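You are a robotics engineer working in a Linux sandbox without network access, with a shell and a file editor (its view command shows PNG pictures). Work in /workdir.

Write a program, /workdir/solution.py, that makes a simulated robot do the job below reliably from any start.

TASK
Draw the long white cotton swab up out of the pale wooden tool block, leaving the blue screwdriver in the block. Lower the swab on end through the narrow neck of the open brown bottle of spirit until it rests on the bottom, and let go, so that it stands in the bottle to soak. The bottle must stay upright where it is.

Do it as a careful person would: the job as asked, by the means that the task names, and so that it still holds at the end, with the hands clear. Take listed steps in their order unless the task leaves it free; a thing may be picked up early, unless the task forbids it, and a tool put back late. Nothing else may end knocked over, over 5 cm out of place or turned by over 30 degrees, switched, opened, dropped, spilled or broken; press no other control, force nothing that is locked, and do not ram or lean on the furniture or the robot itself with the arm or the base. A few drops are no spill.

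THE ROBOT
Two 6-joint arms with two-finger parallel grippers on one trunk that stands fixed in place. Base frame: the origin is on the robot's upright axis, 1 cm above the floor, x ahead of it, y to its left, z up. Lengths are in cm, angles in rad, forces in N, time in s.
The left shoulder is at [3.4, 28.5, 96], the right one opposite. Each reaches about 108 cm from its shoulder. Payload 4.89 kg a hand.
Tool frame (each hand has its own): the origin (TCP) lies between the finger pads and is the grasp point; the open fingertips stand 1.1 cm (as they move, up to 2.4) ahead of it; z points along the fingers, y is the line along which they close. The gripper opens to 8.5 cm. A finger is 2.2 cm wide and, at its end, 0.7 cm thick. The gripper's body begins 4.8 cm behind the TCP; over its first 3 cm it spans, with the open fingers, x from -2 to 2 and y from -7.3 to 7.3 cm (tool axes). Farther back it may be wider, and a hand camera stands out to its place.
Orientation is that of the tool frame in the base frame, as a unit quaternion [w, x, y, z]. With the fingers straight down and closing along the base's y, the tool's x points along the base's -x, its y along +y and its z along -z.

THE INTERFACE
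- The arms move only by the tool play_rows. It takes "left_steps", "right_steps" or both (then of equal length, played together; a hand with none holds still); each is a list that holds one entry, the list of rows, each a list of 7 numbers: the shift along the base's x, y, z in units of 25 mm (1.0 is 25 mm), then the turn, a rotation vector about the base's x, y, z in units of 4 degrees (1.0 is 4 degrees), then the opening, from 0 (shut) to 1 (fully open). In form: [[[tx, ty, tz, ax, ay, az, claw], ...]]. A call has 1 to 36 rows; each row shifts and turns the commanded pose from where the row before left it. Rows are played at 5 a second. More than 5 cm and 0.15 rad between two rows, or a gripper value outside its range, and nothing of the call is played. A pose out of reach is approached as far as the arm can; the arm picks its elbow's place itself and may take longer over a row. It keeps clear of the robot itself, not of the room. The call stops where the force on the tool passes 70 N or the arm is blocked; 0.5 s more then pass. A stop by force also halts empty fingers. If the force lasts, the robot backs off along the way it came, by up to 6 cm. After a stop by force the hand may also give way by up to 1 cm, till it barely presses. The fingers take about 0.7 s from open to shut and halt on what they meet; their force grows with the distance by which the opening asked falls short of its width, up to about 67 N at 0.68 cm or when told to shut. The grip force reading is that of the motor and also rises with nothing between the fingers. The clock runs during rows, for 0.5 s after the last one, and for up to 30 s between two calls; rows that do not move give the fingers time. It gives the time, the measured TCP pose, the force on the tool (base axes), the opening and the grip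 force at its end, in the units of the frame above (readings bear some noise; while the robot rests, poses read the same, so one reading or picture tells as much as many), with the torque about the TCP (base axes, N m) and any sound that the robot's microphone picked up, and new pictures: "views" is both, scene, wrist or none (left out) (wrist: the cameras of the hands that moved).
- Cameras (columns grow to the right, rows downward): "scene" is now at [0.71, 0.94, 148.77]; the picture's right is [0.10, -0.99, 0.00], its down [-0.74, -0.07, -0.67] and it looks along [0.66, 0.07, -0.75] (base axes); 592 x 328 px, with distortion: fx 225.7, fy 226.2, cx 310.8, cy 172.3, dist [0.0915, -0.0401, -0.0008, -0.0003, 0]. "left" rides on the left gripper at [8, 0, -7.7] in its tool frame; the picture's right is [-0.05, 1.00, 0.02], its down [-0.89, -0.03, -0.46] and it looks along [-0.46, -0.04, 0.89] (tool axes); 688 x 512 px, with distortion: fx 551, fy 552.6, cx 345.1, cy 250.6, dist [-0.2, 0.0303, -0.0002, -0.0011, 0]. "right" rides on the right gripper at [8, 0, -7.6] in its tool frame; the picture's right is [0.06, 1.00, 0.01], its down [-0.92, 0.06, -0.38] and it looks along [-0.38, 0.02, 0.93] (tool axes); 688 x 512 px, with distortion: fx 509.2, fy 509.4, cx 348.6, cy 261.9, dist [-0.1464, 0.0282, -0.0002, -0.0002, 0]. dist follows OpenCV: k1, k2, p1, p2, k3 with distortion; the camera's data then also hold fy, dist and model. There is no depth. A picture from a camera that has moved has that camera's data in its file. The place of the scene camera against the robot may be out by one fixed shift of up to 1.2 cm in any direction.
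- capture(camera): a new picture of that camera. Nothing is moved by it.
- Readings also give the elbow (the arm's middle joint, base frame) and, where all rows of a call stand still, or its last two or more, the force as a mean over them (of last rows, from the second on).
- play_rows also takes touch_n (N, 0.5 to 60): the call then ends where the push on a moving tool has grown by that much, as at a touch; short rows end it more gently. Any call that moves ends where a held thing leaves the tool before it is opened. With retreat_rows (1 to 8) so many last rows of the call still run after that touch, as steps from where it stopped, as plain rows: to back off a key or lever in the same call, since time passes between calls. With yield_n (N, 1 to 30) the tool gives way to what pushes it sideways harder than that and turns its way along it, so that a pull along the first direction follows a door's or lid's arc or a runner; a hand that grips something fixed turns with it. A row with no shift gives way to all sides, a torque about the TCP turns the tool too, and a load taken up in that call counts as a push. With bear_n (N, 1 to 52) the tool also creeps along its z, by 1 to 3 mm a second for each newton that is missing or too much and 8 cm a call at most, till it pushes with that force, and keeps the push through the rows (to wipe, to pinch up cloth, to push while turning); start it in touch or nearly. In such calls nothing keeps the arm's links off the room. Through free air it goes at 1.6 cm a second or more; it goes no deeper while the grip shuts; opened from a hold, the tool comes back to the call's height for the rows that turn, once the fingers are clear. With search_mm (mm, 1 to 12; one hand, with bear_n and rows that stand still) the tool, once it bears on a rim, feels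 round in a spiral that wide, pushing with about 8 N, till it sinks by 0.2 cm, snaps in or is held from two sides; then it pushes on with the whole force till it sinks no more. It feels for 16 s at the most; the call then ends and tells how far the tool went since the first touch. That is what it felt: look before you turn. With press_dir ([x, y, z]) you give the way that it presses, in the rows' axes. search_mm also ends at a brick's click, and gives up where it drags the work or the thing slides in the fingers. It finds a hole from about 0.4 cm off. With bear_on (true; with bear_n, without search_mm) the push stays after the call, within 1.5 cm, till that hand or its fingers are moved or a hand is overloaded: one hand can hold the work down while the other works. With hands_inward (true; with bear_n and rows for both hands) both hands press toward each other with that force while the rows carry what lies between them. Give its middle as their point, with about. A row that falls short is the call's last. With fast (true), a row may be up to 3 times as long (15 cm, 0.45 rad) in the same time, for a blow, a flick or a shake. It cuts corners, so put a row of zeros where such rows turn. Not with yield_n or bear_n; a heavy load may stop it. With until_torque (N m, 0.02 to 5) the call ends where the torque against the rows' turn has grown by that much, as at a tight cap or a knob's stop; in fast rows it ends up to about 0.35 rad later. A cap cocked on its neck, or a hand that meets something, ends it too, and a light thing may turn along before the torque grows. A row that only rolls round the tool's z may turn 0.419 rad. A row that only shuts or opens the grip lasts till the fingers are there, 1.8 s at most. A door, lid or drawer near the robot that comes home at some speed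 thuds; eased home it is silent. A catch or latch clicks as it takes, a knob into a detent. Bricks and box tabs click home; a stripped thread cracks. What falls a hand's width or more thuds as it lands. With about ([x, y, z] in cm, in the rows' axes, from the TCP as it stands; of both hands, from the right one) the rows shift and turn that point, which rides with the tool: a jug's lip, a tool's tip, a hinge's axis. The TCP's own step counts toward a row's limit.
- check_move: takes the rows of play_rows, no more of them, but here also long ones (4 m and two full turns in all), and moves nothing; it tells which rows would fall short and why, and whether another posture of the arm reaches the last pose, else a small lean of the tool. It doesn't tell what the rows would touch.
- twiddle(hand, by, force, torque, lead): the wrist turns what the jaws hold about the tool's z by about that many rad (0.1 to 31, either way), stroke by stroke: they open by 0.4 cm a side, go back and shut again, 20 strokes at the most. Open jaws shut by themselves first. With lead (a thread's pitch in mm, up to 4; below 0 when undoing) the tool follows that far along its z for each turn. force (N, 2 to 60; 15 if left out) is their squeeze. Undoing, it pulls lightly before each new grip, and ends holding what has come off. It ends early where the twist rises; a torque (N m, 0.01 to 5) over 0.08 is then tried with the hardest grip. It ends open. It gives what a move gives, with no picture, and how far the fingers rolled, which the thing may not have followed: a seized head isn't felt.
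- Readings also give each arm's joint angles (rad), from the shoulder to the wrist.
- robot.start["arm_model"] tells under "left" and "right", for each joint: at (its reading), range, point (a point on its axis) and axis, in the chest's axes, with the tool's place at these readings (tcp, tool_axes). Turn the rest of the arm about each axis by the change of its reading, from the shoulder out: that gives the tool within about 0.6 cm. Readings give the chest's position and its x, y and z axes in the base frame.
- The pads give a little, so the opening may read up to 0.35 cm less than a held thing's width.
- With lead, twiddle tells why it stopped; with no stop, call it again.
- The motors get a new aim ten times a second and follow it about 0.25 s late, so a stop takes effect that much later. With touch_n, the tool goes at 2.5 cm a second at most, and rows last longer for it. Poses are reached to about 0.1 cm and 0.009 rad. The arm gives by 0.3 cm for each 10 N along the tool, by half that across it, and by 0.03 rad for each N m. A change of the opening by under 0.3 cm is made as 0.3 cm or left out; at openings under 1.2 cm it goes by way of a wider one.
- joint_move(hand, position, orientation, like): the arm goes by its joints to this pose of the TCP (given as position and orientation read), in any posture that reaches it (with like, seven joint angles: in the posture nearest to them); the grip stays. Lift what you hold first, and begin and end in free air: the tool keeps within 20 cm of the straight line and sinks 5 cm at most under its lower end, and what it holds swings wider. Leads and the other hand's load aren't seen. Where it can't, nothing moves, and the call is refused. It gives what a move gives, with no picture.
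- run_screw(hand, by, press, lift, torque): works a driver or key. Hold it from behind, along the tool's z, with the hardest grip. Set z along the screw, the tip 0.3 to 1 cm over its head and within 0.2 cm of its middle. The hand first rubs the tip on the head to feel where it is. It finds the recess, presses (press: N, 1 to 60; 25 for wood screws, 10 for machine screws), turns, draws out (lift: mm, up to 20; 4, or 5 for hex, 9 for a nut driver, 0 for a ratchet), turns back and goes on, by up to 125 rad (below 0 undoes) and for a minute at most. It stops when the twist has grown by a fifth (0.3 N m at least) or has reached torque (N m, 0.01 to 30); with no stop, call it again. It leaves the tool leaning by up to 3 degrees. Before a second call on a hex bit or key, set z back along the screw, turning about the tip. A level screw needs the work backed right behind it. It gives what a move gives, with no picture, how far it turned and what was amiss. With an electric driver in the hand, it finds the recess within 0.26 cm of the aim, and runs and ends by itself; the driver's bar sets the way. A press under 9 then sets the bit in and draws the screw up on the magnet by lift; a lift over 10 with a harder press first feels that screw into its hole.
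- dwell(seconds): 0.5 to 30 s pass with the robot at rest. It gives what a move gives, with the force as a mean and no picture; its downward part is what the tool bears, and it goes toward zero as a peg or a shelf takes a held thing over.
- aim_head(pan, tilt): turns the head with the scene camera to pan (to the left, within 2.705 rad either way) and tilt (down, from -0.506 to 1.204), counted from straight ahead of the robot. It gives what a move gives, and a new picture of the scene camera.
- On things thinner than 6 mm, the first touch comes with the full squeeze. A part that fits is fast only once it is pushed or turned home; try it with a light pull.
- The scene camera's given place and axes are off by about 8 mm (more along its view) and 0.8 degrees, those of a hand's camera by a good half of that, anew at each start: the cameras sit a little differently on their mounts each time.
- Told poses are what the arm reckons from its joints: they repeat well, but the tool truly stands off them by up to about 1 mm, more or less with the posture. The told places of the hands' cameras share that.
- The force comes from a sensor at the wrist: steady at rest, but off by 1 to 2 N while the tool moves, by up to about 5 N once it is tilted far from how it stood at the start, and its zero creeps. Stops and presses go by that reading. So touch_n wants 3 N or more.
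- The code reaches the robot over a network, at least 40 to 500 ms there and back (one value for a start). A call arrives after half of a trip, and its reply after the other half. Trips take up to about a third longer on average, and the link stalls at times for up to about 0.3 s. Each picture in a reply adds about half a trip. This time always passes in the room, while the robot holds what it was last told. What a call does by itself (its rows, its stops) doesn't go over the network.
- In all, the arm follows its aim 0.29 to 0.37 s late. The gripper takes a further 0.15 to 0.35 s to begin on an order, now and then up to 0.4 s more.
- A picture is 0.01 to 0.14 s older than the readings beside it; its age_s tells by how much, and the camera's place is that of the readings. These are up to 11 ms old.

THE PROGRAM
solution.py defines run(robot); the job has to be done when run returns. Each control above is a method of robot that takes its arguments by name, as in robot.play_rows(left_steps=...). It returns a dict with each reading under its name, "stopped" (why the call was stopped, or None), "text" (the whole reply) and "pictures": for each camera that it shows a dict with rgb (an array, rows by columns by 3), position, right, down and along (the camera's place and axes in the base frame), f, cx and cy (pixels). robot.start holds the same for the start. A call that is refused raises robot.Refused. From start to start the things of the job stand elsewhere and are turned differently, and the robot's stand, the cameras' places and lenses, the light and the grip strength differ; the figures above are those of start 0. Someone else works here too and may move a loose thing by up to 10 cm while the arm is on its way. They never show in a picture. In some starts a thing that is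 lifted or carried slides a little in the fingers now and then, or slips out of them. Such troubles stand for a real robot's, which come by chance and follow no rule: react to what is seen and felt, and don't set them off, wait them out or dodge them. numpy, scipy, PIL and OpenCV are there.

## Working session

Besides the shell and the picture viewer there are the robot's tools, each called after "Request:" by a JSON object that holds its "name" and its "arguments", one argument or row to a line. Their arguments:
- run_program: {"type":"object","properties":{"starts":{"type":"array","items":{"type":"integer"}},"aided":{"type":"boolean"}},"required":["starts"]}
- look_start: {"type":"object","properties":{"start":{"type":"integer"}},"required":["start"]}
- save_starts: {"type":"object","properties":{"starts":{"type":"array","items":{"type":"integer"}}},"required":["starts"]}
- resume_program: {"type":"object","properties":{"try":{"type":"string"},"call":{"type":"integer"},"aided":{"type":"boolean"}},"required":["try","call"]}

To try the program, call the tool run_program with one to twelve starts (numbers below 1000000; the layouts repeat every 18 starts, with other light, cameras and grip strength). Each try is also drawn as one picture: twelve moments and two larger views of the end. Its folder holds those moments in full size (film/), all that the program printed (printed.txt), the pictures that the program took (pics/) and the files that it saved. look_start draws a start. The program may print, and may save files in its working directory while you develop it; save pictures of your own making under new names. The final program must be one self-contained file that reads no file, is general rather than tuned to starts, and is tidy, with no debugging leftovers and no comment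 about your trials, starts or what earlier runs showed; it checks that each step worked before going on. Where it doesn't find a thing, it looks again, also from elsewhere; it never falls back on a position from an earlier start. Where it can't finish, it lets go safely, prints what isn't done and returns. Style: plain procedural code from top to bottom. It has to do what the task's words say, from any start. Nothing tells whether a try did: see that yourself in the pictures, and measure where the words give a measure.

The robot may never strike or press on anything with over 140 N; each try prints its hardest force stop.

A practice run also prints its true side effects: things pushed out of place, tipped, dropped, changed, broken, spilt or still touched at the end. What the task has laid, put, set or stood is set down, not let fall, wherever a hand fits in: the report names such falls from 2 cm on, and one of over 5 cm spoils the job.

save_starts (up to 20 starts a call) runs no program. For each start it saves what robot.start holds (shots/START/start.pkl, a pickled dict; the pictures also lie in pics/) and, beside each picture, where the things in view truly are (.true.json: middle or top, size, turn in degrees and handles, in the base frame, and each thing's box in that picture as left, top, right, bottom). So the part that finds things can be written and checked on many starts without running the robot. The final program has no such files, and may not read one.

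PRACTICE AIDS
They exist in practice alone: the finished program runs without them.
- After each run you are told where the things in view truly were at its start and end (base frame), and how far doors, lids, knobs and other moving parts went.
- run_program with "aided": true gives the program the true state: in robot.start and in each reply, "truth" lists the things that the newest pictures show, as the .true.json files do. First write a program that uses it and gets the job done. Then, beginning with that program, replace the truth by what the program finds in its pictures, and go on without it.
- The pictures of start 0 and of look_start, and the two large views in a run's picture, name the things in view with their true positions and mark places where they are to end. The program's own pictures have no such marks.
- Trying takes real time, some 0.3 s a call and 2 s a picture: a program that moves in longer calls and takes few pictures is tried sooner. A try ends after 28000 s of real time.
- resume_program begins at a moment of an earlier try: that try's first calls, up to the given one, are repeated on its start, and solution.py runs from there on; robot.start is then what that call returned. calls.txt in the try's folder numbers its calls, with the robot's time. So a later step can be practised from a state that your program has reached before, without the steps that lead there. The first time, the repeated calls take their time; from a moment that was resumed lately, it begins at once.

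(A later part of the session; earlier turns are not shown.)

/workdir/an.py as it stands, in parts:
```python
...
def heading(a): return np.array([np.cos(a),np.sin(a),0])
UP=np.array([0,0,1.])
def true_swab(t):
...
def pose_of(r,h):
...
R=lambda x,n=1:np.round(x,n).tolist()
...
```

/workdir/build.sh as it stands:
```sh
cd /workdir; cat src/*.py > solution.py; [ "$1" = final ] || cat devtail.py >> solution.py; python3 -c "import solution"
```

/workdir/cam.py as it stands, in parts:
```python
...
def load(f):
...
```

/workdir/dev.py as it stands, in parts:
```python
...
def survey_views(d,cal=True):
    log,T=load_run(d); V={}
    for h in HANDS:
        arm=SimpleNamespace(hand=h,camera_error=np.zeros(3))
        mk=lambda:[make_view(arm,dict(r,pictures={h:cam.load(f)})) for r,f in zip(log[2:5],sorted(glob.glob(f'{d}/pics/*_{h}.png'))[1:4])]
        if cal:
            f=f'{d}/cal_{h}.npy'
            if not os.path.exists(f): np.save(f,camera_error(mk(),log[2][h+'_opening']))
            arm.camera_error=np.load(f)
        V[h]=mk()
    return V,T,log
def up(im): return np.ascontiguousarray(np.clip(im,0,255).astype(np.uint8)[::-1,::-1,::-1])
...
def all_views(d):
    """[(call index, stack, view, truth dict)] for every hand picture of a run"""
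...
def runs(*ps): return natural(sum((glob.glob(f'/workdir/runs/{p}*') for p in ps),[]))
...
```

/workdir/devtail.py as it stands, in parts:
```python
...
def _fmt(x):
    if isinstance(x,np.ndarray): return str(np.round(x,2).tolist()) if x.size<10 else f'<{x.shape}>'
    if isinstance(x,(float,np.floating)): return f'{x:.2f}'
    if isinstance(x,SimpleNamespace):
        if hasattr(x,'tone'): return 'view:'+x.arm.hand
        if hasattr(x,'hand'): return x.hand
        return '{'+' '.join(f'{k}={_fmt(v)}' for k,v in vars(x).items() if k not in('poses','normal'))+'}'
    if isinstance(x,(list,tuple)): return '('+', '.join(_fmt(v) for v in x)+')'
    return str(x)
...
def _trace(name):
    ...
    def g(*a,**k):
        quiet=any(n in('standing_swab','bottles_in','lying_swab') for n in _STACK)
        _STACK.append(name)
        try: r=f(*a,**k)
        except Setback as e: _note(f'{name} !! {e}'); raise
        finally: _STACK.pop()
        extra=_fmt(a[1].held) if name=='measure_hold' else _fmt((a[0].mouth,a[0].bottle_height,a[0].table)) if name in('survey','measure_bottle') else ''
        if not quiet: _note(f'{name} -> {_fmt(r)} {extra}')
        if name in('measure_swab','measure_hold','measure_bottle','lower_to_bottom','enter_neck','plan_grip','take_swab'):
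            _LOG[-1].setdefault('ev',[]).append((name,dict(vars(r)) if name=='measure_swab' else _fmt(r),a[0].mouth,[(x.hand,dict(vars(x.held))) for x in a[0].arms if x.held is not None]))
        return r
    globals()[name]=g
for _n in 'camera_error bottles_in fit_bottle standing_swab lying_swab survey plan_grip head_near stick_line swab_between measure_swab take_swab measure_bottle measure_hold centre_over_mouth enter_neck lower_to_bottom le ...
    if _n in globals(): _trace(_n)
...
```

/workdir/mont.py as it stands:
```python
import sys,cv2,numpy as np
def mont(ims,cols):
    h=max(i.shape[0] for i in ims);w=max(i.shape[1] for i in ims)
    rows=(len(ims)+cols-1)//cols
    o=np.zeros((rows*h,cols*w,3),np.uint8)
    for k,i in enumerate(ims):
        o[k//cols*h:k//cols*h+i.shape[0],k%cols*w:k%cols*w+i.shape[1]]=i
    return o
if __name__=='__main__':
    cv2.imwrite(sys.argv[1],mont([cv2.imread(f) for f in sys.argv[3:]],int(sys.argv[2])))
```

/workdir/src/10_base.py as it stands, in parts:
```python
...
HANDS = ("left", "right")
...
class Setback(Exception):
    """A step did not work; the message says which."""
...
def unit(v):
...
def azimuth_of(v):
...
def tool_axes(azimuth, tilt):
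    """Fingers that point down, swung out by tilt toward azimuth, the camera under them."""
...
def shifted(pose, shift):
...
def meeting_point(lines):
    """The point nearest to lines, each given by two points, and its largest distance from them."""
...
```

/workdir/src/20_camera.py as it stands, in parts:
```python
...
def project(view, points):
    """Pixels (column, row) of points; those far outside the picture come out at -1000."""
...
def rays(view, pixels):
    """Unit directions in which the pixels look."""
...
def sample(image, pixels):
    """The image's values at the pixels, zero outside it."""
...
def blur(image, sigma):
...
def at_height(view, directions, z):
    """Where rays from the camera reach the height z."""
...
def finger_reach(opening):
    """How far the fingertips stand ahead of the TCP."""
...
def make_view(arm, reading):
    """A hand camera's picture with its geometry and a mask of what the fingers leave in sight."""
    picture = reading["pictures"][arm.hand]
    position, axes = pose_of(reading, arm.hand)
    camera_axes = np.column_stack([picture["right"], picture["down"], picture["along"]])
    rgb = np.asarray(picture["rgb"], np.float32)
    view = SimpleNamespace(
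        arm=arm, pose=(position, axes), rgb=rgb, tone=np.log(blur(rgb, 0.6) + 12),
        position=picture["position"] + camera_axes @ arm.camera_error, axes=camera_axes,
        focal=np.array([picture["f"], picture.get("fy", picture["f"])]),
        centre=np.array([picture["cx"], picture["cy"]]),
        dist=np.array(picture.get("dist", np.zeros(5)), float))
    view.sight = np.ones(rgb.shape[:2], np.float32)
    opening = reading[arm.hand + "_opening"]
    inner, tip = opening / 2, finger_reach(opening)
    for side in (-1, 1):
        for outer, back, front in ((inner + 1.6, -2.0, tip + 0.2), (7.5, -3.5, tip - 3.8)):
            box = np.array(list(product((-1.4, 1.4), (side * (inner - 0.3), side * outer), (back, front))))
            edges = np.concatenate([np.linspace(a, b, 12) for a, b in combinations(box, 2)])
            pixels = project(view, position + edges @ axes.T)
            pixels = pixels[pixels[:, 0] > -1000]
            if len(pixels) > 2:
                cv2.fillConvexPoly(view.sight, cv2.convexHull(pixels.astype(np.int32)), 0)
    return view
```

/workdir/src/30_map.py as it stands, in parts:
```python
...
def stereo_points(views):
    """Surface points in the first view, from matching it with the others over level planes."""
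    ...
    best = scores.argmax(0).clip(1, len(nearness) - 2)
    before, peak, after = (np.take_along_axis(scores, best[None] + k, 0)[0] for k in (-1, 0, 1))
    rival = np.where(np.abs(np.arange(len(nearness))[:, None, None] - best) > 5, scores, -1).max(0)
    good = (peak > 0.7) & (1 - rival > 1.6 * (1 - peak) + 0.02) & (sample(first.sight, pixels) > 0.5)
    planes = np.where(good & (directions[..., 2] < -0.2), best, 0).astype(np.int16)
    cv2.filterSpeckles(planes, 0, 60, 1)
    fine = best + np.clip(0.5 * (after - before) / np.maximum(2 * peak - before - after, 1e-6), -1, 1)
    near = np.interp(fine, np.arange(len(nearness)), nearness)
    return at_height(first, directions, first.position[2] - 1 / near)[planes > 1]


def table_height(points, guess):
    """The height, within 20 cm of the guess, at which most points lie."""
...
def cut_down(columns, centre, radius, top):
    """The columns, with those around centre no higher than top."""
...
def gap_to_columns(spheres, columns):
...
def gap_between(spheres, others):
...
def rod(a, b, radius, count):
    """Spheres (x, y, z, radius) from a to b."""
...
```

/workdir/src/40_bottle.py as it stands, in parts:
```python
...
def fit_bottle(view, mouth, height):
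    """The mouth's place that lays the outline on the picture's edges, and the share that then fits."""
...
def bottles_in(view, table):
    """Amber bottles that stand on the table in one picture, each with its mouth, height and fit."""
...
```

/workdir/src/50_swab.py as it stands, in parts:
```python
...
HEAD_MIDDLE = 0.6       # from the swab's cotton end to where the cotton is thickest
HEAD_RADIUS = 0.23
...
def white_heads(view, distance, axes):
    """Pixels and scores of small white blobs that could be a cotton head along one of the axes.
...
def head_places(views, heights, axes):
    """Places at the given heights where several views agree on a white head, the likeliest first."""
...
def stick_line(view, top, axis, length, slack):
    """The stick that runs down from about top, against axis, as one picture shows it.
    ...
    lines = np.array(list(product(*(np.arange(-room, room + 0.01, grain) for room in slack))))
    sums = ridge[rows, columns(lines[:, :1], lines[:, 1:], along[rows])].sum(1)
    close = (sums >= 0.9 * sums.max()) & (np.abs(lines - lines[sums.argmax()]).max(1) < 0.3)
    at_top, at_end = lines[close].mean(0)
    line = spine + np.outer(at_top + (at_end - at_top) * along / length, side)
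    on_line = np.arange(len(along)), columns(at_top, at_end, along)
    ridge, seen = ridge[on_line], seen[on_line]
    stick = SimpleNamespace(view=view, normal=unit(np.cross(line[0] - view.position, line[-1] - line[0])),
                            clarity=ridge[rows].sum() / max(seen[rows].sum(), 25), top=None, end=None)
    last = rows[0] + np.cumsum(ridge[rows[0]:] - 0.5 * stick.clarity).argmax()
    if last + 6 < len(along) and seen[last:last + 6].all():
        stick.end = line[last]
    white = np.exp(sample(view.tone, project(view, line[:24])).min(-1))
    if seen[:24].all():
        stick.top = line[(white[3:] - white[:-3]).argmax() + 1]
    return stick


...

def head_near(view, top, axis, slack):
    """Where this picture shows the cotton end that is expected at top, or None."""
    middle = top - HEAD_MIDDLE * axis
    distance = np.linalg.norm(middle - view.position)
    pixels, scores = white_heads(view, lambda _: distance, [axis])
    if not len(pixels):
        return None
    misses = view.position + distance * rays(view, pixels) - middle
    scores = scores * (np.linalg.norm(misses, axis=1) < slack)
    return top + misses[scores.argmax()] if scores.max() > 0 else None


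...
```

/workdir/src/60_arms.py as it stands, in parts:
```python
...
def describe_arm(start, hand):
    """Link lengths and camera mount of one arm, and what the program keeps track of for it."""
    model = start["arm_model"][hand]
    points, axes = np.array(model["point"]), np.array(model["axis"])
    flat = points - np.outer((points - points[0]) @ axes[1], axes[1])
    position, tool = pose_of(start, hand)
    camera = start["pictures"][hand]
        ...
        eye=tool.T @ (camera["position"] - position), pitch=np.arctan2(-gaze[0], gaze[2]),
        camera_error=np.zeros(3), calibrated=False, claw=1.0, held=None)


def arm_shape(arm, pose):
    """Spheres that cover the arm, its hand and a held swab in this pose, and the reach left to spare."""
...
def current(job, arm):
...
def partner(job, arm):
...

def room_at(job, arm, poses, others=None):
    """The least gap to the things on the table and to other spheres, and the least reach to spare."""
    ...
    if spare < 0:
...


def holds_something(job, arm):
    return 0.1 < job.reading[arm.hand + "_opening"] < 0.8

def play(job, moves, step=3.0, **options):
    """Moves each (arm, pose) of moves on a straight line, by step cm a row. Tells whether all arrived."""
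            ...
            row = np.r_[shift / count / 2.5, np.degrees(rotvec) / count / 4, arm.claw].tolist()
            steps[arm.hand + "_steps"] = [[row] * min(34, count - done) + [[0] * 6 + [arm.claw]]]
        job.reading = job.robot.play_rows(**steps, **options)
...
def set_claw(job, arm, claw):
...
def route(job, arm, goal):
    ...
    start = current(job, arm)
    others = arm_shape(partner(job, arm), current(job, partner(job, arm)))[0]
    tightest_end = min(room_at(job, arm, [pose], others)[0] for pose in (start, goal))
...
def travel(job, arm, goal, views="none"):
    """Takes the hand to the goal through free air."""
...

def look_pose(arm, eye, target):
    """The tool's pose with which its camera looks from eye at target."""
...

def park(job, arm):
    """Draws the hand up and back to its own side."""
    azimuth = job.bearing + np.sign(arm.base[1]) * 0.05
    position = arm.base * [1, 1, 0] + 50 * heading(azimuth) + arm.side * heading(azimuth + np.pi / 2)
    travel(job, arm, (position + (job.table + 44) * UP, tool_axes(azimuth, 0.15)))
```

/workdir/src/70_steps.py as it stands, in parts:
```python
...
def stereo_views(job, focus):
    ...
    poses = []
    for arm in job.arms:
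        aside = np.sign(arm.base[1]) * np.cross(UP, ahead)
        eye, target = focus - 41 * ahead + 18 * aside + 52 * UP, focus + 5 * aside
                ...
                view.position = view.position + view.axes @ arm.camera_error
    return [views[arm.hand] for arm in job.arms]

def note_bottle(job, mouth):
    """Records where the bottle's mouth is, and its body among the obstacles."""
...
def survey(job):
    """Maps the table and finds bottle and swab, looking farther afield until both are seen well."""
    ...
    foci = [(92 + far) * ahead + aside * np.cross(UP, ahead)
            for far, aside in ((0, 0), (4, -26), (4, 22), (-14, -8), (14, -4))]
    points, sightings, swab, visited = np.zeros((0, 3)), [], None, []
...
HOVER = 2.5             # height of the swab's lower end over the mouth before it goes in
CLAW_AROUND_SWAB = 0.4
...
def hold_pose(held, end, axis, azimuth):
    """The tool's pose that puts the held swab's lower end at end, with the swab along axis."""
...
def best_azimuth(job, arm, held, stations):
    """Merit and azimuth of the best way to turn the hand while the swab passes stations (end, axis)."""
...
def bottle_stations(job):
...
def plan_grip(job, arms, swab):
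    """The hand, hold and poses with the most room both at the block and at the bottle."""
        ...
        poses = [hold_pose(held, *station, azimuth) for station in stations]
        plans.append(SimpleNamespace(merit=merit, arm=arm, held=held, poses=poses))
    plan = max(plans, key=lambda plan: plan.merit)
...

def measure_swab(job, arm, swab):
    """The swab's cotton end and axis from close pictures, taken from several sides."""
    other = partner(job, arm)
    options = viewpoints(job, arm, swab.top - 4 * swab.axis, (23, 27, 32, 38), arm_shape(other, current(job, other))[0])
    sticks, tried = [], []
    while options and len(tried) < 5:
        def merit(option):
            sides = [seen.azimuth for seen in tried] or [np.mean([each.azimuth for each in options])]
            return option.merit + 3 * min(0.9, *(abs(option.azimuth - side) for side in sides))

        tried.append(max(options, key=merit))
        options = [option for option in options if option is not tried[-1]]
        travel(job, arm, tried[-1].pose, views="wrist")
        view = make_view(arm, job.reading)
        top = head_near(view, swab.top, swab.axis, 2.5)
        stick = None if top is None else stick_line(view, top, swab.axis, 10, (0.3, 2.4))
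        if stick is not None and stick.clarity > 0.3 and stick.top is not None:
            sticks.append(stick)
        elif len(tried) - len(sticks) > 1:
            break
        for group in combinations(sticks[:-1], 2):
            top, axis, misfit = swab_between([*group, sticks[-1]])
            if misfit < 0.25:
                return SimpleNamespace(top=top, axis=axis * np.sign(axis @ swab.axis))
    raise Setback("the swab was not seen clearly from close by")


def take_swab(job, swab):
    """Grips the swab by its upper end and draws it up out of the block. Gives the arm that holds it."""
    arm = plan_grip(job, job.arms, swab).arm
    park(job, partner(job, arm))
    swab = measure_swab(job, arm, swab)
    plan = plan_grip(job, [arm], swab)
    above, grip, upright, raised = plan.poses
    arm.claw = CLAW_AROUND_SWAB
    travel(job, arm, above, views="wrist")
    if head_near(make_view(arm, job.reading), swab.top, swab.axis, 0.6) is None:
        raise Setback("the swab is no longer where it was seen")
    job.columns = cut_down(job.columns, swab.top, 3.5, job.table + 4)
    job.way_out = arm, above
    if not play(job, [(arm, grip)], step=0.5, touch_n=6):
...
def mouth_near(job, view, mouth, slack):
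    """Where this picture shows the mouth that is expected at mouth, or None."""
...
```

```bash
cd /workdir && cp -r src tmp/src_v1 && cat > src/25_calib.py <<'E'
def pad_outline(view):
    """Points round the pale side face of each finger pad, their inward normals, and which lie on its ends."""
    inner, outer, tip = view.opening / 2 + 0.155, view.opening / 2 + 0.675, finger_reach(view.opening)
    edges = [(inner, z, 1, 0) for z in np.linspace(tip - 3.6, tip - 0.6, 6)]
    edges += [(outer, z, -1, 0) for z in np.linspace(tip - 3.6, tip - 1.5, 4)]
    edges += [(y, z, 0, 1.5) for y in np.linspace(inner + 0.08, outer - 0.08, 4) for z in (tip - 0.32, tip - 3.76)]
    y, z, across, along = np.array([(side * y, z, side * a, b) for y, z, a, b in edges for side in (-1, 1)]).T
    position, axes = view.pose
    points = position + np.column_stack([np.full_like(y, 1.1), y, z]) @ axes.T
    return points, np.column_stack([0 * y, across, along]) @ axes.T, along > 0


def camera_error(views):
    """The shift that makes a camera see the pads of its own fingers where they are."""
    shift = np.zeros(3)
    for span, count, gap in ((1.1, 23, 0.15), (0.35, 17, 0.07), (0.06, 9, 0.03)):
        shifts = shift + np.array(list(product(np.linspace(-span, span, count), repeat=3))) * [1, 1, 2]
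        scores = 0
        for view in views:
            points, normals, ends = pad_outline(view)
            points = points - (shifts @ view.axes.T)[:, None]
            inside, outside = (sample(view.tone, project(view, points + sign * gap * normals)) for sign in (1, -1))
            step = (inside - outside) * (np.minimum(inside, outside) > BLACK)
            scores += np.tanh(np.where(ends, np.abs(step).mean(-1), step.mean(-1)) / 0.4).mean(-1)
        shift = shifts[scores.argmax()]
    return shift if scores.max() > 0.3 * len(views) else np.zeros(3)


E
python3 - <<'E'
def sub(f,a,b):
    s=open('src/'+f).read(); assert s.count(a)==1,(f,a,s.count(a)); open('src/'+f,'w').write(s.replace(a,b))
def between(f,a,b,new):
    s=open('src/'+f).read(); i=s.index(a); j=s.index(b,i) if b else len(s); open('src/'+f,'w').write(s[:i]+new+s[j:])
sub('20_camera.py',"pictures\n\ndef project","pictures\n\nBLACK = 2.4             # every tone inside a picture is above this\n\n\ndef project")
sub('20_camera.py',"arm=arm, pose=(position, axes), rgb=rgb, tone=np.log(blur(rgb, 0.6) + 12),","arm=arm, pose=(position, axes), opening=reading[arm.hand + \"_opening\"], tone=np.log(blur(rgb, 0.6) + 12),")
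sub('20_camera.py',"""    opening = reading[arm.hand + "_opening"]
    inner, tip = opening / 2, finger_reach(opening)
""","""    inner, tip = view.opening / 2, finger_reach(view.opening)
""")
sub('30_map.py',"""    return at_height(first, directions, first.position[2] - 1 / near)[planes > 1]
""","""    points = at_height(first, directions, first.position[2] - 1 / near)[planes > 1]
    return points[np.linalg.norm(points - first.position, axis=1) < 92]
""")
sub('40_bottle.py',"> 2.4)","> BLACK)")
open('src/40_bottle.py','a').write('''def mouth_near(view, mouth, height):
    """Where this picture shows the mouth that is expected at mouth, or None."""
    spacing = 0.15 + 0.008 * np.linalg.norm(mouth - view.position)
    fits = [fit_bottle(view, mouth + view.axes[:, :2] @ offset, height)
            for offset in product((0, -spacing, spacing), repeat=2)]
    found, share = max(fits, key=lambda fit: fit[1])
    return found if share > 0.55 else None


''')
between('50_swab.py',"def head_near(",None,'''def heads_near(view, top, axis, slack):
    """Scores and places of what, in this picture, could be the cotton end that is expected at top."""
    middle = top - HEAD_MIDDLE * axis
    distance = np.linalg.norm(middle - view.position)
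    heads = []
    for pixel, score in zip(*white_heads(view, lambda _: distance, [axis])):
        miss = view.position + distance * rays(view, pixel) - middle
        if np.linalg.norm(miss) < slack:
            heads.append((score / (1 + miss @ miss), top + miss))
    return heads


def swab_near(view, swab):
    """The stick of the swab as this picture shows it close to where it is expected, or None."""
    found = [(0.0, None)]
    for score, top in heads_near(view, swab.top, swab.axis, 2.5):
        stick = stick_line(view, top, swab.axis, 10, (0.3, 2.4))
        if stick.clarity > 0.3 and stick.top is not None:
            found.append((score * stick.clarity, stick))
    return max(found, key=lambda entry: entry[0])[1]


def swab_between(sticks):
    """Cotton end and axis of the swab in three pictures, and by how much any one differs from the others."""
    lines = [(stick.view.position, stick.top) for stick in sticks]
    normals = np.array([stick.normal for stick in sticks])
    axis = np.linalg.svd(normals)[2][-1]
    misfits = [20 * np.abs(normals @ axis).max()]
    for index, (eye, seen) in enumerate(lines):
        expected = meeting_point(lines[:index] + lines[index + 1:])[0]
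        misfits.append(np.linalg.norm(np.cross(expected - eye, unit(seen - eye))))
    return meeting_point(lines)[0], axis, max(misfits)


''')
sub('60_arms.py',"calibrated=False, ","")
sub('60_arms.py',"+ [[0] * 6 + [arm.claw]]]","+ [[0] * 6 + [arm.claw]] * 2]")
sub('60_arms.py',"return 0.1 < job","return 0.08 < job")
sub('60_arms.py','''def room_at(''','''def partner_shape(job, arm):
    other = partner(job, arm)
    return arm_shape(other, current(job, other))[0]


def held_ends(arm, pose):
    """Where the upper and the lower end of the held swab are with the tool in this pose."""
    return pose[0] + np.array([arm.held.top, arm.held.end]) @ pose[1].T


def room_at(''')
sub('60_arms.py',"others = arm_shape(partner(job, arm), current(job, partner(job, arm)))[0]","others = partner_shape(job, arm)")
between('60_arms.py',"def look_pose(",None,'''def park(job, arm):
    """Draws the hand up and back to its own side."""
    azimuth = job.bearing + np.sign(arm.base[1]) * 0.05
    position = arm.base * [1, 1, 0] + 50 * heading(azimuth) + arm.side * heading(azimuth + np.pi / 2)
    travel(job, arm, (position + (job.table + 44) * UP, tool_axes(azimuth, 0.15)))


# ---------------------------------------------------------------- aiming the hands' cameras

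def look_pose(arm, eye, target):
    """The tool's pose with which its camera looks from eye at target."""
    gaze = target - eye
    axes = tool_axes(azimuth_of(gaze), np.arctan2(np.hypot(*gaze[:2]), -gaze[2]) - arm.pitch)
    return eye - axes @ arm.eye, axes


def viewpoints(job, arm, target, distances, others):
    """Free poses from which the camera looks at target; merit rates distance, slant, room and a clear sight."""
    ahead = azimuth_of(target - arm.base)
    screens = cut_down(job.columns, target, 4.5, 0)
    found = []
    for swing, slant, distance in product(np.linspace(-0.7, 0.7, 11), np.linspace(0.45, 1.2, 6), distances):
        if distance * np.sin(slant) * abs(np.sin(swing)) > 22:
            continue
        eye = target + distance * (np.cos(slant) * UP - np.sin(slant) * heading(ahead + swing))
        pose = look_pose(arm, eye, target + 0.08 * distance * UP)
        gap, spare = room_at(job, arm, [pose], others)
        if gap > 2.5 and spare > 0.5 and (arm.held is None or held_ends(arm, pose)[1, 2] > job.mouth[2] + 2):
            sight = rod(eye, target - 2 * UP, 0.0, 30)
            clear = min(gap_to_columns(sight, screens), gap_between(sight[:18], others), 2)
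            merit = 2 * clear + min(gap, 6) / 6 - abs(slant - 0.95) - 1.5 * np.log(distance)
            found.append(SimpleNamespace(pose=pose, azimuth=ahead + swing, merit=merit))
    return found


def views_around(job, arm, target, distances):
    """Yields up to six pictures of target, each taken well to the side of those before it."""
    options = viewpoints(job, arm, target, distances, partner_shape(job, arm))
    azimuths = []
    while options and len(azimuths) < 6:
        sides = np.array(azimuths or [np.mean([option.azimuth for option in options])])
        merits = [option.merit + 3 * min(0.9, np.abs(option.azimuth - sides).min()) for option in options]
        best = options.pop(np.argmax(merits))
        azimuths.append(best.azimuth)
        travel(job, arm, best.pose, views="wrist")
        yield make_view(arm, job.reading)


def both_views(job):
    play(job, [(arm, current(job, arm)) for arm in job.arms], views="wrist")
    return [make_view(arm, job.reading) for arm in job.arms]


def calibrate_cameras(job):
    """Finds how each camera sits on its hand from the sight of the open and the half shut fingers."""
    for arm in job.arms:
        arm.claw = 0.35
    for view in both_views(job):
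        view.arm.camera_error = camera_error([make_view(view.arm, job.robot.start), view])


''')
between('70_steps.py',"    for arm in job.arms:\n        if not arm.calibrated","    return [views[arm.hand]","")
sub('70_steps.py',"((0, 0), (4, -26), (4, 22), (-14, -8), (14, -4))","((0, 0), (4, -26), (-4, 16), (-14, -8), (10, -8))")
sub('70_steps.py',"poses=poses))","poses=poses, stations=stations, azimuth=azimuth))")
between('70_steps.py',"def measure_swab(",None,'''def measure_swab(job, arm, swab):
    """The swab's cotton end and axis from close pictures, taken from three sides."""
    sticks = []
    for taken, view in enumerate(views_around(job, arm, swab.top - 4 * swab.axis, (23, 27, 32, 38))):
        stick = swab_near(view, swab)
        if stick is not None:
            for pair in combinations(sticks, 2):
                top, axis, misfit = swab_between([*pair, stick])
                if misfit < 0.4:
                    return SimpleNamespace(top=top, axis=axis * np.sign(axis @ swab.axis))
            sticks.append(stick)
        elif taken - len(sticks) >= 2:
            break
    raise Setback("the swab was not seen clearly from close by")


def take_swab(job, swab):
    """Grips the swab by its upper end and draws it up out of the block. Gives the arm that holds it."""
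    arm = plan_grip(job, job.arms, swab).arm
    park(job, partner(job, arm))
    swab = measure_swab(job, arm, swab)
    job.plan = plan_grip(job, [arm], swab)
    above, grip, upright, raised = job.plan.poses
    arm.claw = CLAW_AROUND_SWAB
    travel(job, arm, above, views="wrist")
    if not heads_near(make_view(arm, job.reading), swab.top, swab.axis, 0.6):
        raise Setback("the swab is no longer where it was seen")
    job.columns = cut_down(job.columns, swab.top, 3.5, job.table + 4)
    job.way_out = arm, above
    if not play(job, [(arm, grip)], step=0.5, touch_n=6):
        raise Setback("the fingers met something beside the swab")
    set_claw(job, arm, 0.0)
    if not holds_something(job, arm):
        raise Setback("the fingers missed the swab")
    arm.held = job.plan.held
    if not (play(job, [(arm, upright)], step=0.6) and play(job, [(arm, raised)], step=1.0)):
        raise Setback("the swab did not come free")
    job.way_out = None
    return arm


# ---------------------------------------------------------------- standing it in the bottle

def measure_bottle(job, arm):
    """Finds the bottle's mouth anew in close pictures, taken from two sides."""
    for _ in range(2):
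        seen = []
        for view in views_around(job, arm, job.mouth - 2 * UP, (26, 30, 35, 42)):
            for bottle in bottles_in(view, job.mouth[2] - job.bottle_height):
                for earlier in seen:
                    mouth, misfit = meeting_point([(each.view.position, each.mouth) for each in (earlier, bottle)])
                    cosine = unit(mouth - view.position) @ unit(mouth - earlier.view.position)
                    if cosine < 0.975 and misfit < 0.25 and np.linalg.norm(mouth - bottle.mouth) < 2.5:
                        note_bottle(job, mouth)
                        return
                seen.append(bottle)
        if not seen:
            break
        note_bottle(job, seen[-1].mouth)
    raise Setback("the bottle was not seen clearly from close by")


def post_watcher(job, arm, azimuth, shunned):
    """Sets the free hand's camera to watch swab and bottle from the side, away from shunned places."""
    watcher = partner(job, arm)
    poses = [hold_pose(arm.held, *station, azimuth) for station in bottle_stations(job)]
    others = np.concatenate([arm_shape(arm, pose)[0] for pose in poses])
    options = viewpoints(job, watcher, job.mouth + 2 * UP, (30, 35, 41, 48, 56, 65, 75, 85, 95), others)
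    if not options:
        raise Setback("the free hand cannot get a sight of the bottle")
    best = max(options, key=lambda option: option.merit + 3 * min(abs(option.azimuth - azimuth), 1.1)
               - sum(np.exp(-np.linalg.norm(option.pose[0] - place) / 8) for place in shunned))
    travel(job, watcher, best.pose)


def measure_hold(job, arm, views, mouths):
    """Fits the held swab's ends and the bottle's mouth to both pictures. Tells whether both show the swab."""
    position, axes = current(job, arm)
    ends = held_ends(arm, (position, axes))
    length = np.linalg.norm(ends[0] - ends[1])
    bare = min(length - 1.5, ends[0, 2] - job.mouth[2] - 1)
    sticks = [stick_line(view, ends[0], (ends[0] - ends[1]) / length, bare,
                         (0.25, 0.05 * bare) if view.arm is arm else (1.5, 0.3 * bare)) for view in views]
    if min(stick.clarity for stick in sticks) < 0.2:
        return False

    def misfit(unknowns):
        shifts = unknowns.reshape(5, 3)
        top, end, mouth = np.vstack([ends, job.mouth]) + shifts[:3]
        errors = [shifts[0] / 0.35, shifts[1] / 3, shifts[2] / 0.2, [(np.linalg.norm(top - end) - length) / 0.3]]
        for stick, seen_mouth, shift in zip(sticks, mouths, shifts[3:]):
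            eye = stick.view.position
            errors += [shift / (0.008 * np.linalg.norm(top - eye)), ([top, end] - eye - shift) @ stick.normal / 0.05]
            if stick.end is not None and ends[1, 2] > job.mouth[2]:
                errors.append(np.arctan(np.cross(end - eye - shift, unit(stick.end - eye)) / 0.3))
            if seen_mouth is not None:
                errors.append(np.cross(mouth - eye - shift, unit(seen_mouth - eye)) / 0.07)
        return np.concatenate(errors)

    shifts = least_squares(misfit, np.zeros(15)).x.reshape(5, 3)
    arm.held = SimpleNamespace(top=arm.held.top + shifts[0] @ axes, end=arm.held.end + shifts[1] @ axes)
    job.mouth = job.mouth + shifts[2]
    return True


def off_centre(job, arm):
    """How far beside the middle of the mouth the line of the held swab passes."""
    top, end = held_ends(arm, current(job, arm))
    return np.linalg.norm(np.cross(job.mouth - end, unit(top - end)))


def centre_over_mouth(job, arm, azimuth):
    """Brings the swab upright over the mouth. Tells whether the pictures confirm that it is there."""
    for _ in range(5):
        views = both_views(job)
        mouths = [mouth_near(view, job.mouth, job.bottle_height) for view in views]
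        moved = all(mouth is None for mouth in mouths) and any(bottles_in(view, job.table) for view in views)
        if moved or not measure_hold(job, arm, views, mouths):
            return False
        over = hold_pose(arm.held, job.mouth + HOVER * UP, UP, azimuth)
        if off_centre(job, arm) < 0.5 and np.linalg.norm(over[0] - current(job, arm)[0]) < 1.2:
            return True
        travel(job, arm, over)
    return False


def enter_neck(job, arm, azimuth):
    """Lowers the swab's end through the neck. Tells whether it went in; if not, it is raised again."""
    over = hold_pose(arm.held, job.mouth + HOVER * UP, UP, azimuth)
    job.way_out = arm, over
    play(job, [(arm, shifted(over, -1.0 * UP))], step=0.5)
    if play(job, [(arm, shifted(over, -(HOVER + 0.55 * job.bottle_height) * UP))], step=0.3, touch_n=4):
        views = both_views(job)
        mouths = [mouth_near(view, job.mouth, job.bottle_height) for view in views]
        if any(mouth is not None for mouth in mouths) and measure_hold(job, arm, views, mouths):
            if off_centre(job, arm) < 0.95:
                return True
    play(job, [(arm, over)], step=1.0)
    job.way_out = None
    return False


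def lower_to_bottom(job, arm):
    """Lowers the swab, at the last very slowly, until it is felt to bear on the bottom."""
    position, axes = current(job, arm)
    free = job.reading[arm.hand + "_ft_force"][2]
    bottom = job.mouth[2] - 0.968 * job.bottle_height
    down = held_ends(arm, (position, axes))[1, 2] - bottom
    fingers = min((position + axes @ [x, 0, finger_reach(0)])[2] for x in (-1.1, 1.1)) - job.mouth[2]
    deepest = min(down + 1.5, fingers + 0.2)
    for depth, step in ((down - 1.0, 0.25), (deepest, 0.08), (deepest, 0.08)):
        play(job, [(arm, (position - depth * UP, axes))], step=step, touch_n=3)
        push = job.reading[arm.hand + "_ft_force"][2] - free
        if push > 1.5:
            break
    left = held_ends(arm, current(job, arm))[1, 2] - bottom
    if left > (2.0 if push > 1.5 else 0.7):
        raise Setback("the swab did not reach the bottom")


def let_go(job, arm):
    """Opens the fingers and lifts them off the swab. Gives where its upper end was."""
    pose = current(job, arm)
    top = held_ends(arm, pose)[0]
    arm.held = job.way_out = None
    set_claw(job, arm, 0.5)
    play(job, [(arm, shifted(pose, 7 * UP))], step=1.0)
    job.columns = np.concatenate([job.columns, [top]])
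    return top


def stand_in_bottle(job, arm):
    """Leads the held swab through the neck, sets it on the bottom and checks that it stays there."""
    watcher, shunned = partner(job, arm), []
    for _ in range(4):
        measure_bottle(job, arm)
        merit, azimuth = best_azimuth(job, arm, arm.held, bottle_stations(job))
        if merit == -np.inf:
            raise Setback("there is no room for the hand over the bottle")
        travel(job, arm, hold_pose(arm.held, job.mouth + HOVER * UP, UP, azimuth))
        post_watcher(job, arm, azimuth, shunned)
        if centre_over_mouth(job, arm, azimuth) and enter_neck(job, arm, azimuth):
            break
        shunned.append(current(job, watcher)[0])
        park(job, watcher)
    else:
        raise Setback("the swab could not be led into the neck")
    lower_to_bottom(job, arm)
    top = let_go(job, arm)
    if not any(mouth_near(view, job.mouth, job.bottle_height) is not None and heads_near(view, top, UP, 1.8)
               for view in both_views(job)):
        raise Setback("the swab was not seen standing in the bottle")


# ---------------------------------------------------------------- the job

def put_back(job, arm):
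    """Lowers the held swab where it was taken from, feeling for its hole, and lets go."""
    park(job, partner(job, arm))
    upright, raised = (hold_pose(arm.held, *station, job.plan.azimuth) for station in job.plan.stations[2:])
    travel(job, arm, raised)
    for offset in [np.zeros(3)] + [0.4 * heading(angle) for angle in np.arange(6) * np.pi / 3]:
        play(job, [(arm, shifted(upright, offset + 5 * UP))], step=1.0)
        if play(job, [(arm, shifted(upright, offset + 0.8 * UP))], step=0.15, touch_n=3.5):
            break
    let_go(job, arm)


def back_off(job):
    """After a setback, takes the hand out of any tight place and empties it."""
    if job.way_out is not None:
        arm, pose = job.way_out
        job.way_out = None
        if arm.held is None:
            set_claw(job, arm, CLAW_AROUND_SWAB)
        play(job, [(arm, pose)], step=1.0)
    for arm in job.arms:
        if arm.held is not None:
            put_back(job, arm)


def soak_swab(job):
    """One attempt at the whole job, from whatever state the last one left."""
    back_off(job)
    swab = survey(job)
    if np.linalg.norm((swab.top - job.mouth)[:2]) > 2.5:
        stand_in_bottle(job, take_swab(job, swab))


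def succeeds(job, step, *arguments):
    try:
        step(job, *arguments)
    except (Setback, job.robot.Refused) as setback:
        print(f"Setback: {setback}.")
        return False
    return True


def run(robot):
    arms = [describe_arm(robot.start, hand) for hand in HANDS]
    middle = np.mean([pose_of(robot.start, hand)[0] for hand in HANDS], axis=0)
    job = SimpleNamespace(robot=robot, reading=robot.start, arms=arms, bearing=azimuth_of(middle),
                          table=middle[2] - 29, columns=np.zeros((1, 3)), mouth=None, bottle_height=None,
                          plan=None, way_out=None)
    play(job, [(arm, shifted(current(job, arm), (middle[2] + 12 - current(job, arm)[0][2]) * UP)) for arm in arms])
    calibrate_cameras(job)
    done = any(succeeds(job, soak_swab) for _ in range(5))
    succeeds(job, back_off)
    for arm in arms:
        succeeds(job, park, arm)
    print("The swab stands in the bottle." if done else "Not done: the swab does not stand in the bottle.")
''')
s=open('devtail.py').read()
s=s.replace("'camera_error bottles_in fit_bottle standing_swab lying_swab survey plan_grip head_near stick_line","'camera_error bottles_in mouth_near standing_swab lying_swab survey plan_grip heads_near off_centre put_back stick_line").replace("('poses','normal')","('poses','normal','stations')")
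s=s.replace("if name=='measure_hold' else","+_fmt(a[0].mouth) if name=='measure_hold' else")
open('devtail.py','w').write(s)
open('ed.py','w').write('''def sub(f,a,b):
    s=open('/workdir/src/'+f).read(); assert s.count(a)==1,(f,a,s.count(a)); open('/workdir/src/'+f,'w').write(s.replace(a,b))
def between(f,a,b,new):
    s=open('/workdir/src/'+f).read(); i=s.index(a); j=s.index(b,i) if b else len(s); open('/workdir/src/'+f,'w').write(s[:i]+new+s[j:])
''')
E
sh build.sh
cat > t1.py <<'E'
from dev import *
for d in runs('007','008','009'):
    V=all_views(d); n=[l for l in open(d+'/notes.txt') if '] survey ->' in l][0]
    sw=SimpleNamespace(top=np.array(eval(n.split('top=')[1].split(' axis')[0])),axis=UP)
    M=[v for v in V if v.stack[-1]=='measure_swab'][:3]; S=[swab_near(v.get(),sw) for v in M]; top,u,l=true_swab(M[0].T['cotton swab'])
    if any(s is None for s in S): print(d[14:],[s is not None for s in S],end='; '); continue
    t,a,m=swab_between(S); print(d[14:],R(t-top),round(m,2),end='; ')
E
python3 t1.py
```

```text
007_start0 [0.0, 0.1, 0.1] 0.03; 008_start1 [0.0, 0.1, 0.1] 0.07; 008_start2 [-0.0, -0.1, 0.1] 0.12; 008_start3 [0.1, 0.1, -0.1] 0.06; 008_start4 [-0.0, 0.2, -0.2] 0.13; 008_start5 [0.0, 0.1, 0.0] 0.07; 008_start6 [-0.1, 0.0, 0.0] 0.05; 008_start7 [-0.1, -0.0, 0.1] 0.09; 008_start8 [-0.0, 0.1, 0.2] 0.13; 008_start9 [False, True, True]; 009_start8 [-0.0, 0.2, 0.2] 0.12; 009_start10 [-0.1, -0.0, 0.3] 0.11; 009_start11 [-0.0, -0.0, 0.1] 0.19; 009_start12 [-1.0, -0.0, 1.0] 1.35; 009_start13 [0.0, -0.1, 0.3] 0.27; 009_start14 [0.2, -0.2, 0.5] 1.64; 009_start15 [0.1, 0.0, 0.5] 0.09; 009_start16 [0.0, 0.0, 0.0] 0.15; 009_start17 [0.0, 0.2, -0.0] 0.15; 009_start18 [-0.6, 0.7, 1.5] 3.78; 009_start19 [-0.1, 0.0, 0.2] 0.17; 009_start20 [0.0, 0.0, 0.1] 0.12; 
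```

```bash
cd /workdir && cat > t7.py <<'E'
from dev import *
ims=[]
for d in runs('008_start9','009_start12','009_start14','009_start18'):
    V=all_views(d); n=[l for l in open(d+'/notes.txt') if '] survey ->' in l][0]
    sw=SimpleNamespace(top=np.array(eval(n.split('top=')[1].split(' axis')[0])),axis=UP)
    for v in [v for v in V if v.stack[-1]=='measure_swab'][:3]:
        w=v.get(); s=swab_near(w,sw); top,u,l=true_swab(v.T['cotton swab']); c=project(w,top)
        if s is not None and np.linalg.norm(project(w,s.top)-c)<16: continue
        im=cam.load(v.file)['rgb']
        print(d[14:],[(round(a,2),R(project(w,b)-c,0)) for a,b in heads_near(w,sw.top,UP,2.5)])
        for a,b in heads_near(w,sw.top,UP,2.5): cv2.circle(im,tuple(project(w,b).astype(int).tolist()),2,(0,255,0),-1)
        if s is not None: cv2.circle(im,tuple(project(w,s.top).astype(int).tolist()),2,(255,0,0),-1)
        x,y=c.astype(int); ims.append(cv2.resize(up(im[y-110:y+50,x-50:x+50]),None,fx=2.5,fy=2.5))
cv2.imwrite('tmp/a.png',mont(ims,len(ims)))
E
python3 t7.py | sed 's/np.float64//g'
```

```text
008_start9 [((0.18), [24.0, -12.0]), ((0.09), [-46.0, -11.0])]
009_start12 [((0.19), [-9.0, -38.0]), ((0.11), [-32.0, -17.0]), ((0.32), [34.0, 5.0])]
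009_start14 [((0.06), [-19.0, -49.0]), ((0.75), [-21.0, 4.0]), ((0.32), [5.0, 14.0]), ((0.29), [-18.0, 20.0]), ((0.17), [-38.0, 37.0])]
009_start18 [((0.23), [4.0, 12.0]), ((0.69), [28.0, 16.0]), ((0.62), [26.0, 29.0]), ((0.21), [-6.0, 40.0])]
009_start18 [((0.12), [-9.0, 63.0]), ((0.06), [11.0, 79.0])]
```

View /workdir/tmp/a.png

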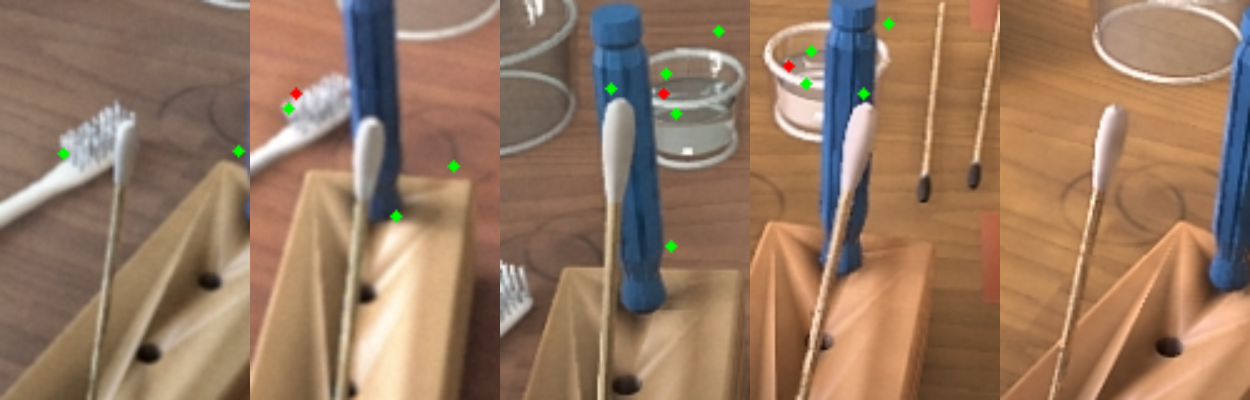

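```bash
cd /workdir && python3 - <<'E'
from ed import *
between('50_swab.py',"def heads_near(","def swab_between(",'''def head_fits(view, tops, axis):
    """How well, up to 1, the picture shows a white cotton head that ends at each of tops."""
    gaze = tops.mean((0, 1)) - view.position
    side = unit(np.cross(axis, gaze))
    onward = np.cross(unit(gaze), side)
    gap = max(0.07, 1.3 * np.linalg.norm(gaze) / view.focal[0])
    cap = [np.cos(angle) * onward + np.sin(angle) * side for angle in np.linspace(-1.1, 1.1, 5)]
    outline = [(0.17 * (normal - axis), normal) for normal in cap]
    outline += [(sign * radius * side - depth * axis, sign * side) for sign in (-1, 1)
                for depth, radius in ((0.3, 0.2), (HEAD_MIDDLE, HEAD_RADIUS), (0.9, 0.22), (1.2, 0.19))]
    inside, outside = (np.array([sample(view.tone, project(view, tops + point + sign * gap * normal))
                                 for point, normal in outline]) for sign in (-1, 1))
    edges = np.tanh((inside.min(-1) - outside.min(-1)) / 0.2) * (outside.min(-1) > BLACK)
    return edges.mean(0) - np.maximum(np.ptp(inside, axis=-1) - 0.3, 0).mean(0)


def heads_near(view, top, axis, slack):
    """Score, end and axis of each cotton head that this picture may show within slack of top."""
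    steps = np.arange(-slack, slack + 0.01, 0.06)
    offsets = np.stack(np.meshgrid(steps, steps), -1) @ view.axes[:, :2].T
    side = unit(np.cross(axis, top - view.position))
    axes = [unit(axis + lean * side) for lean in (-0.13, 0, 0.13)]
    fits = np.array([head_fits(view, top + offsets, each) for each in axes])
    scores = fits.max(0)
    peaks = np.argwhere((scores == ndimage.maximum_filter(scores, 9)) & (scores > 0.45))
    return [(scores[i, j], top + offsets[i, j], axes[fits[:, i, j].argmax()]) for i, j in peaks]


def swab_near(view, swab):
    """The stick of the swab as this picture shows it close to where it is expected, or None."""
    found = [(0.2, None)]
    for score, top, axis in heads_near(view, swab.top, swab.axis, 2.0):
        stick = stick_line(view, top, axis, 10, (0.12, 1.8))
        found.append((score * stick.clarity / (1 + 0.2 * np.sum((top - swab.top) ** 2)), stick))
    return max(found, key=lambda entry: entry[0])[1]


''')
sub('50_swab.py',"top=None, end=None)","top=top, end=None)")
between('50_swab.py',"    white = np.exp(sample(view.tone, project(view, line[:24]))","    return stick\n","")
E
cat > t1.py <<'E'
from dev import *
for d in runs(*sys.argv[1:]):
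    V=all_views(d); n=[l for l in open(d+'/notes.txt') if '] survey ->' in l][0]
    sw=SimpleNamespace(top=np.array(eval(n.split('top=')[1].split(' axis')[0])),axis=UP)
    M=[v for v in V if v.stack[-1]=='measure_swab'][:3]; W=[v.get() for v in M]; t0=time.time(); S=[swab_near(w,sw) for w in W]; t0=time.time()-t0; top,u,l=true_swab(M[0].T['cotton swab'])
    o=[]
    hand=M[0].hand
    for v in M+[v for v in V if v.stack[-1]=='take_swab'][:1]+[v for v in V if v.stack[-1]=='let_go']:
        w=v.get(); top1=true_swab(v.T['cotton swab'])[0]; 
        H=heads_near(w,top1,UP,2.0); near=[np.linalg.norm(h[1]-top1)<(1.0 if v.stack[-1]!='let_go' else 2) for h in H]
        o.append(f"{max([h[0] for h,k in zip(H,near) if k],default=0):.2f}/{max([h[0] for h,k in zip(H,near) if not k],default=0):.2f}".replace('0.','.').replace('/.00',''))
    if any(s is None for s in S): print(d[14:],[s is not None for s in S],*o); continue
    t,a,m=swab_between(S); print(d[14:],R(t-top),round(m,2),*o)
print(t0)
E
python3 t1.py 007 008 009
```

```text
007_start0 [-0.0, 0.1, 0.0] 0.14 1.00/.57 1.00/.52 1.00/.50 1.00 1.00 1.00
008_start1 [-0.0, 0.1, 0.0] 0.1 .98/.68 .99/.53 .99/.58 1.00/.55 .99 .97
008_start2 [-0.0, -0.0, -0.0] 0.1 .91/.53 .98/.51 .99/.81 .99/.87 .99/.59 1.00
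008_start3 [0.0, 0.1, -0.1] 0.18 1.00/.96 .95/.50 .91/.50 1.00/.51 .00 .00
008_start4 [-0.0, 0.2, -0.3] 0.13 1.00/.74 .99 1.00/.55 1.00/.88 1.00 .87
008_start5 [-0.0, 0.1, -0.0] 0.05 1.00/.56 1.00/.79 1.00/.51 .99/.74 1.00 1.00
008_start6 [-0.1, 0.0, -0.0] 0.09 1.00/.68 .98/.69 1.00/.64 1.00/.65 1.00 1.00/.56
008_start7 [-0.0, 0.0, -0.0] 0.23 .97/.70 .98/.64 .98/.57 1.00/.61 1.00 .78/.53
008_start8 [0.1, 0.0, 0.1] 0.13 1.00/.76 .98/.70 1.00/.83 1.00/.65
008_start9 [0.1, -0.1, 0.1] 0.21 .82/.67 1.00/.63 .97/.69 1.00/.64 1.00/.47 .89
009_start8 [0.1, 0.1, 0.1] 0.03 .94/.76 .98/.73 1.00/.78 .99/.67
009_start10 [-0.0, -0.0, 0.1] 0.05 1.00/.46 .97/.49 .99/.56 .94/.75 .80 .97
009_start11 [-0.0, 0.0, 0.0] 0.18 1.00/.64 1.00/.64 .99/.55 1.00/.54 1.00 .99
009_start12 [-0.0, 0.0, 0.1] 0.06 .99/.73 .99/.73 1.00/.84 1.00/.63 1.00 1.00
009_start13 [0.1, -0.1, 0.2] 0.41 .99/.61 1.00/.56 .99/.78 1.00/.82 1.00/.54 1.00
009_start14 [-0.1, -0.1, 0.5] 0.06 .99/.54 .99/.66 .98/.71 .90/.87 1.00/.70 .99
009_start15 [0.1, 0.0, 0.4] 0.11 .97/.69 .98/.70 .96/.71 .99/.76 1.00 .99/.70
009_start16 [-0.0, 0.0, -0.0] 0.05 1.00/.87 1.00/.75 .99/.68 1.00/.62 1.00/.54 1.00/.75
009_start17 [0.0, 0.2, -0.1] 0.2 1.00/.84 1.00/.67 1.00/.65 1.00/.58 1.00 .92/.58
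009_start18 [-0.2, 0.1, 0.4] 0.27 .99/.48 .99/.69 .84/.47 1.00/.64 1.00 1.00
009_start19 [-0.1, 0.1, 0.1] 0.14 1.00/.56 .98/.67 .95/.50 1.00/.48 1.00 1.00
009_start20 [-0.1, -0.0, 0.1] 0.04 .74/.62 1.00 1.00/.48 .99/.84 .99/.72 .91
0.3565397262573242
```

```bash
cd /workdir && cat > t8.py <<'E'
from dev import *
for d in runs(*sys.argv[1:]):
    V=[v for v in all_views(d) if v.stack[-1:]==['survey']][:6]; views=[v.get() for h in HANDS for v in V if v.hand==h]
    T=V[-1].T; top,u,l=true_swab(T['cotton swab']); f=d+'/pts.npy'
    if not os.path.exists(f): np.save(f,np.concatenate([stereo_points(views[k:k+3]) for k in(0,3)]))
    pts=np.load(f); tz=table_height(pts,76); t0=time.time(); o=[]
    for s,head in head_places(views, tz + np.arange(11, 19, 0.25), [UP]):
        apart, height = np.linalg.norm(pts[:, :2] - head[:2], axis=1), pts[:, 2] - tz
        crowd = (apart > 2.2) & (apart < 5.5) & (pts[:, 2] > head[2] - 1); under = height[apart < 3]
        ok=12.5 < head[2] - tz < 18 and crowd.sum() < 40 and len(under) > 30 and np.median(under) > 2.5
        t=head+HEAD_MIDDLE*UP; good=np.linalg.norm(t-top)<1.5
        if ok or good:
            c = sorted(stick_line(view, t, UP, 8, (0.6, 2.0)).clarity for view in views)[-2]
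            o.append(f"{'*'+str(R(t-top)) if good else ''}{'' if ok else 'REJ'} {s:.1f}x{c:.2f}"+(f" cr{crowd.sum()} u{len(under)} {np.median(under):.1f}" if good else ''))
    print(d[14:],' |'.join(o))
print(time.time()-t0)
E
python3 t8.py 007 008 009
```

```text
007_start0 *[0.0, 0.4, -0.0] 4.1x1.00 cr0 u844 3.7 | 1.0x0.99 | 0.9x0.99
008_start1 *[-0.4, 0.5, 0.1] 5.5x0.95 cr1 u1085 4.1 | 1.9x0.35 | 1.9x0.34
008_start2 *[0.2, -0.1, -0.4] 5.5x0.97 cr0 u1131 3.9 | 3.1x0.97 | 1.7x0.49
008_start3 *[-0.1, 0.4, -0.2] 5.6x0.97 cr0 u961 4.1 | 3.5x0.97 | 3.3x0.97
008_start4 *[-0.5, 0.4, -0.5] 5.0x1.00 cr0 u776 7.2 | 3.2x0.24 | 2.8x0.12 | 1.9x1.00 | 1.3x0.36
008_start5 *[-0.0, -0.1, 0.2] 4.7x0.99 cr0 u840 3.6 | 2.1x0.99
008_start6 *[-0.0, -0.2, -0.8] 5.5x0.99 cr0 u691 4.1 | 3.1x0.99
008_start7 *[-0.3, 0.3, 0.5] 5.1x1.00 cr0 u1146 4.6 | 2.8x1.00
008_start8 *[0.3, 0.1, 0.2] 5.3x1.00 cr0 u719 6.4 | 1.5x0.37
008_start9 *[0.3, -0.2, -0.2] 5.8x0.99 cr0 u537 5.1 | 2.3x0.99
009_start8 *[-0.5, 0.5, 0.3] 5.3x1.00 cr0 u724 6.3 | 1.3x0.38
009_start10 *[0.4, 0.3, -0.3] 2.9x0.84 cr0 u848 3.2
009_start11 *[0.2, -0.1, -0.5] 4.7x0.99 cr0 u1252 3.8 | 3.1x0.99 | 1.6x0.99
009_start12 *[-0.1, -0.1, 0.4] 4.7x0.99 cr0 u506 4.2
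009_start13 *[0.3, 0.0, 0.2] 5.4x0.77 cr0 u619 4.0 | 2.2x0.80
009_start14 *[0.7, -0.2, -0.4] 2.8x0.99 cr0 u369 4.1
009_start15 *[-0.3, 0.2, 0.4] 5.6x0.97 cr2 u949 4.0 | 1.6x0.69
009_start16 *[-0.8, 0.0, 0.7] 5.3x1.00 cr0 u887 4.0 | 3.6x1.00 | 1.2x0.56
009_start17 *[0.4, 0.4, -0.8] 4.9x0.98 cr0 u415 3.2 |*[-0.3, 0.8, 1.2] 1.9x0.98 cr0 u485 3.1
009_start18  5.4x0.99 | 2.6x1.00
009_start19 *[-0.0, 0.1, 0.0] 4.2x1.00 cr0 u950 3.6
009_start20 *[0.1, 0.0, 0.1] 5.6x0.98 cr0 u1033 4.1 | 3.0x0.98 | 2.3x0.29
0.7504339218139648
```

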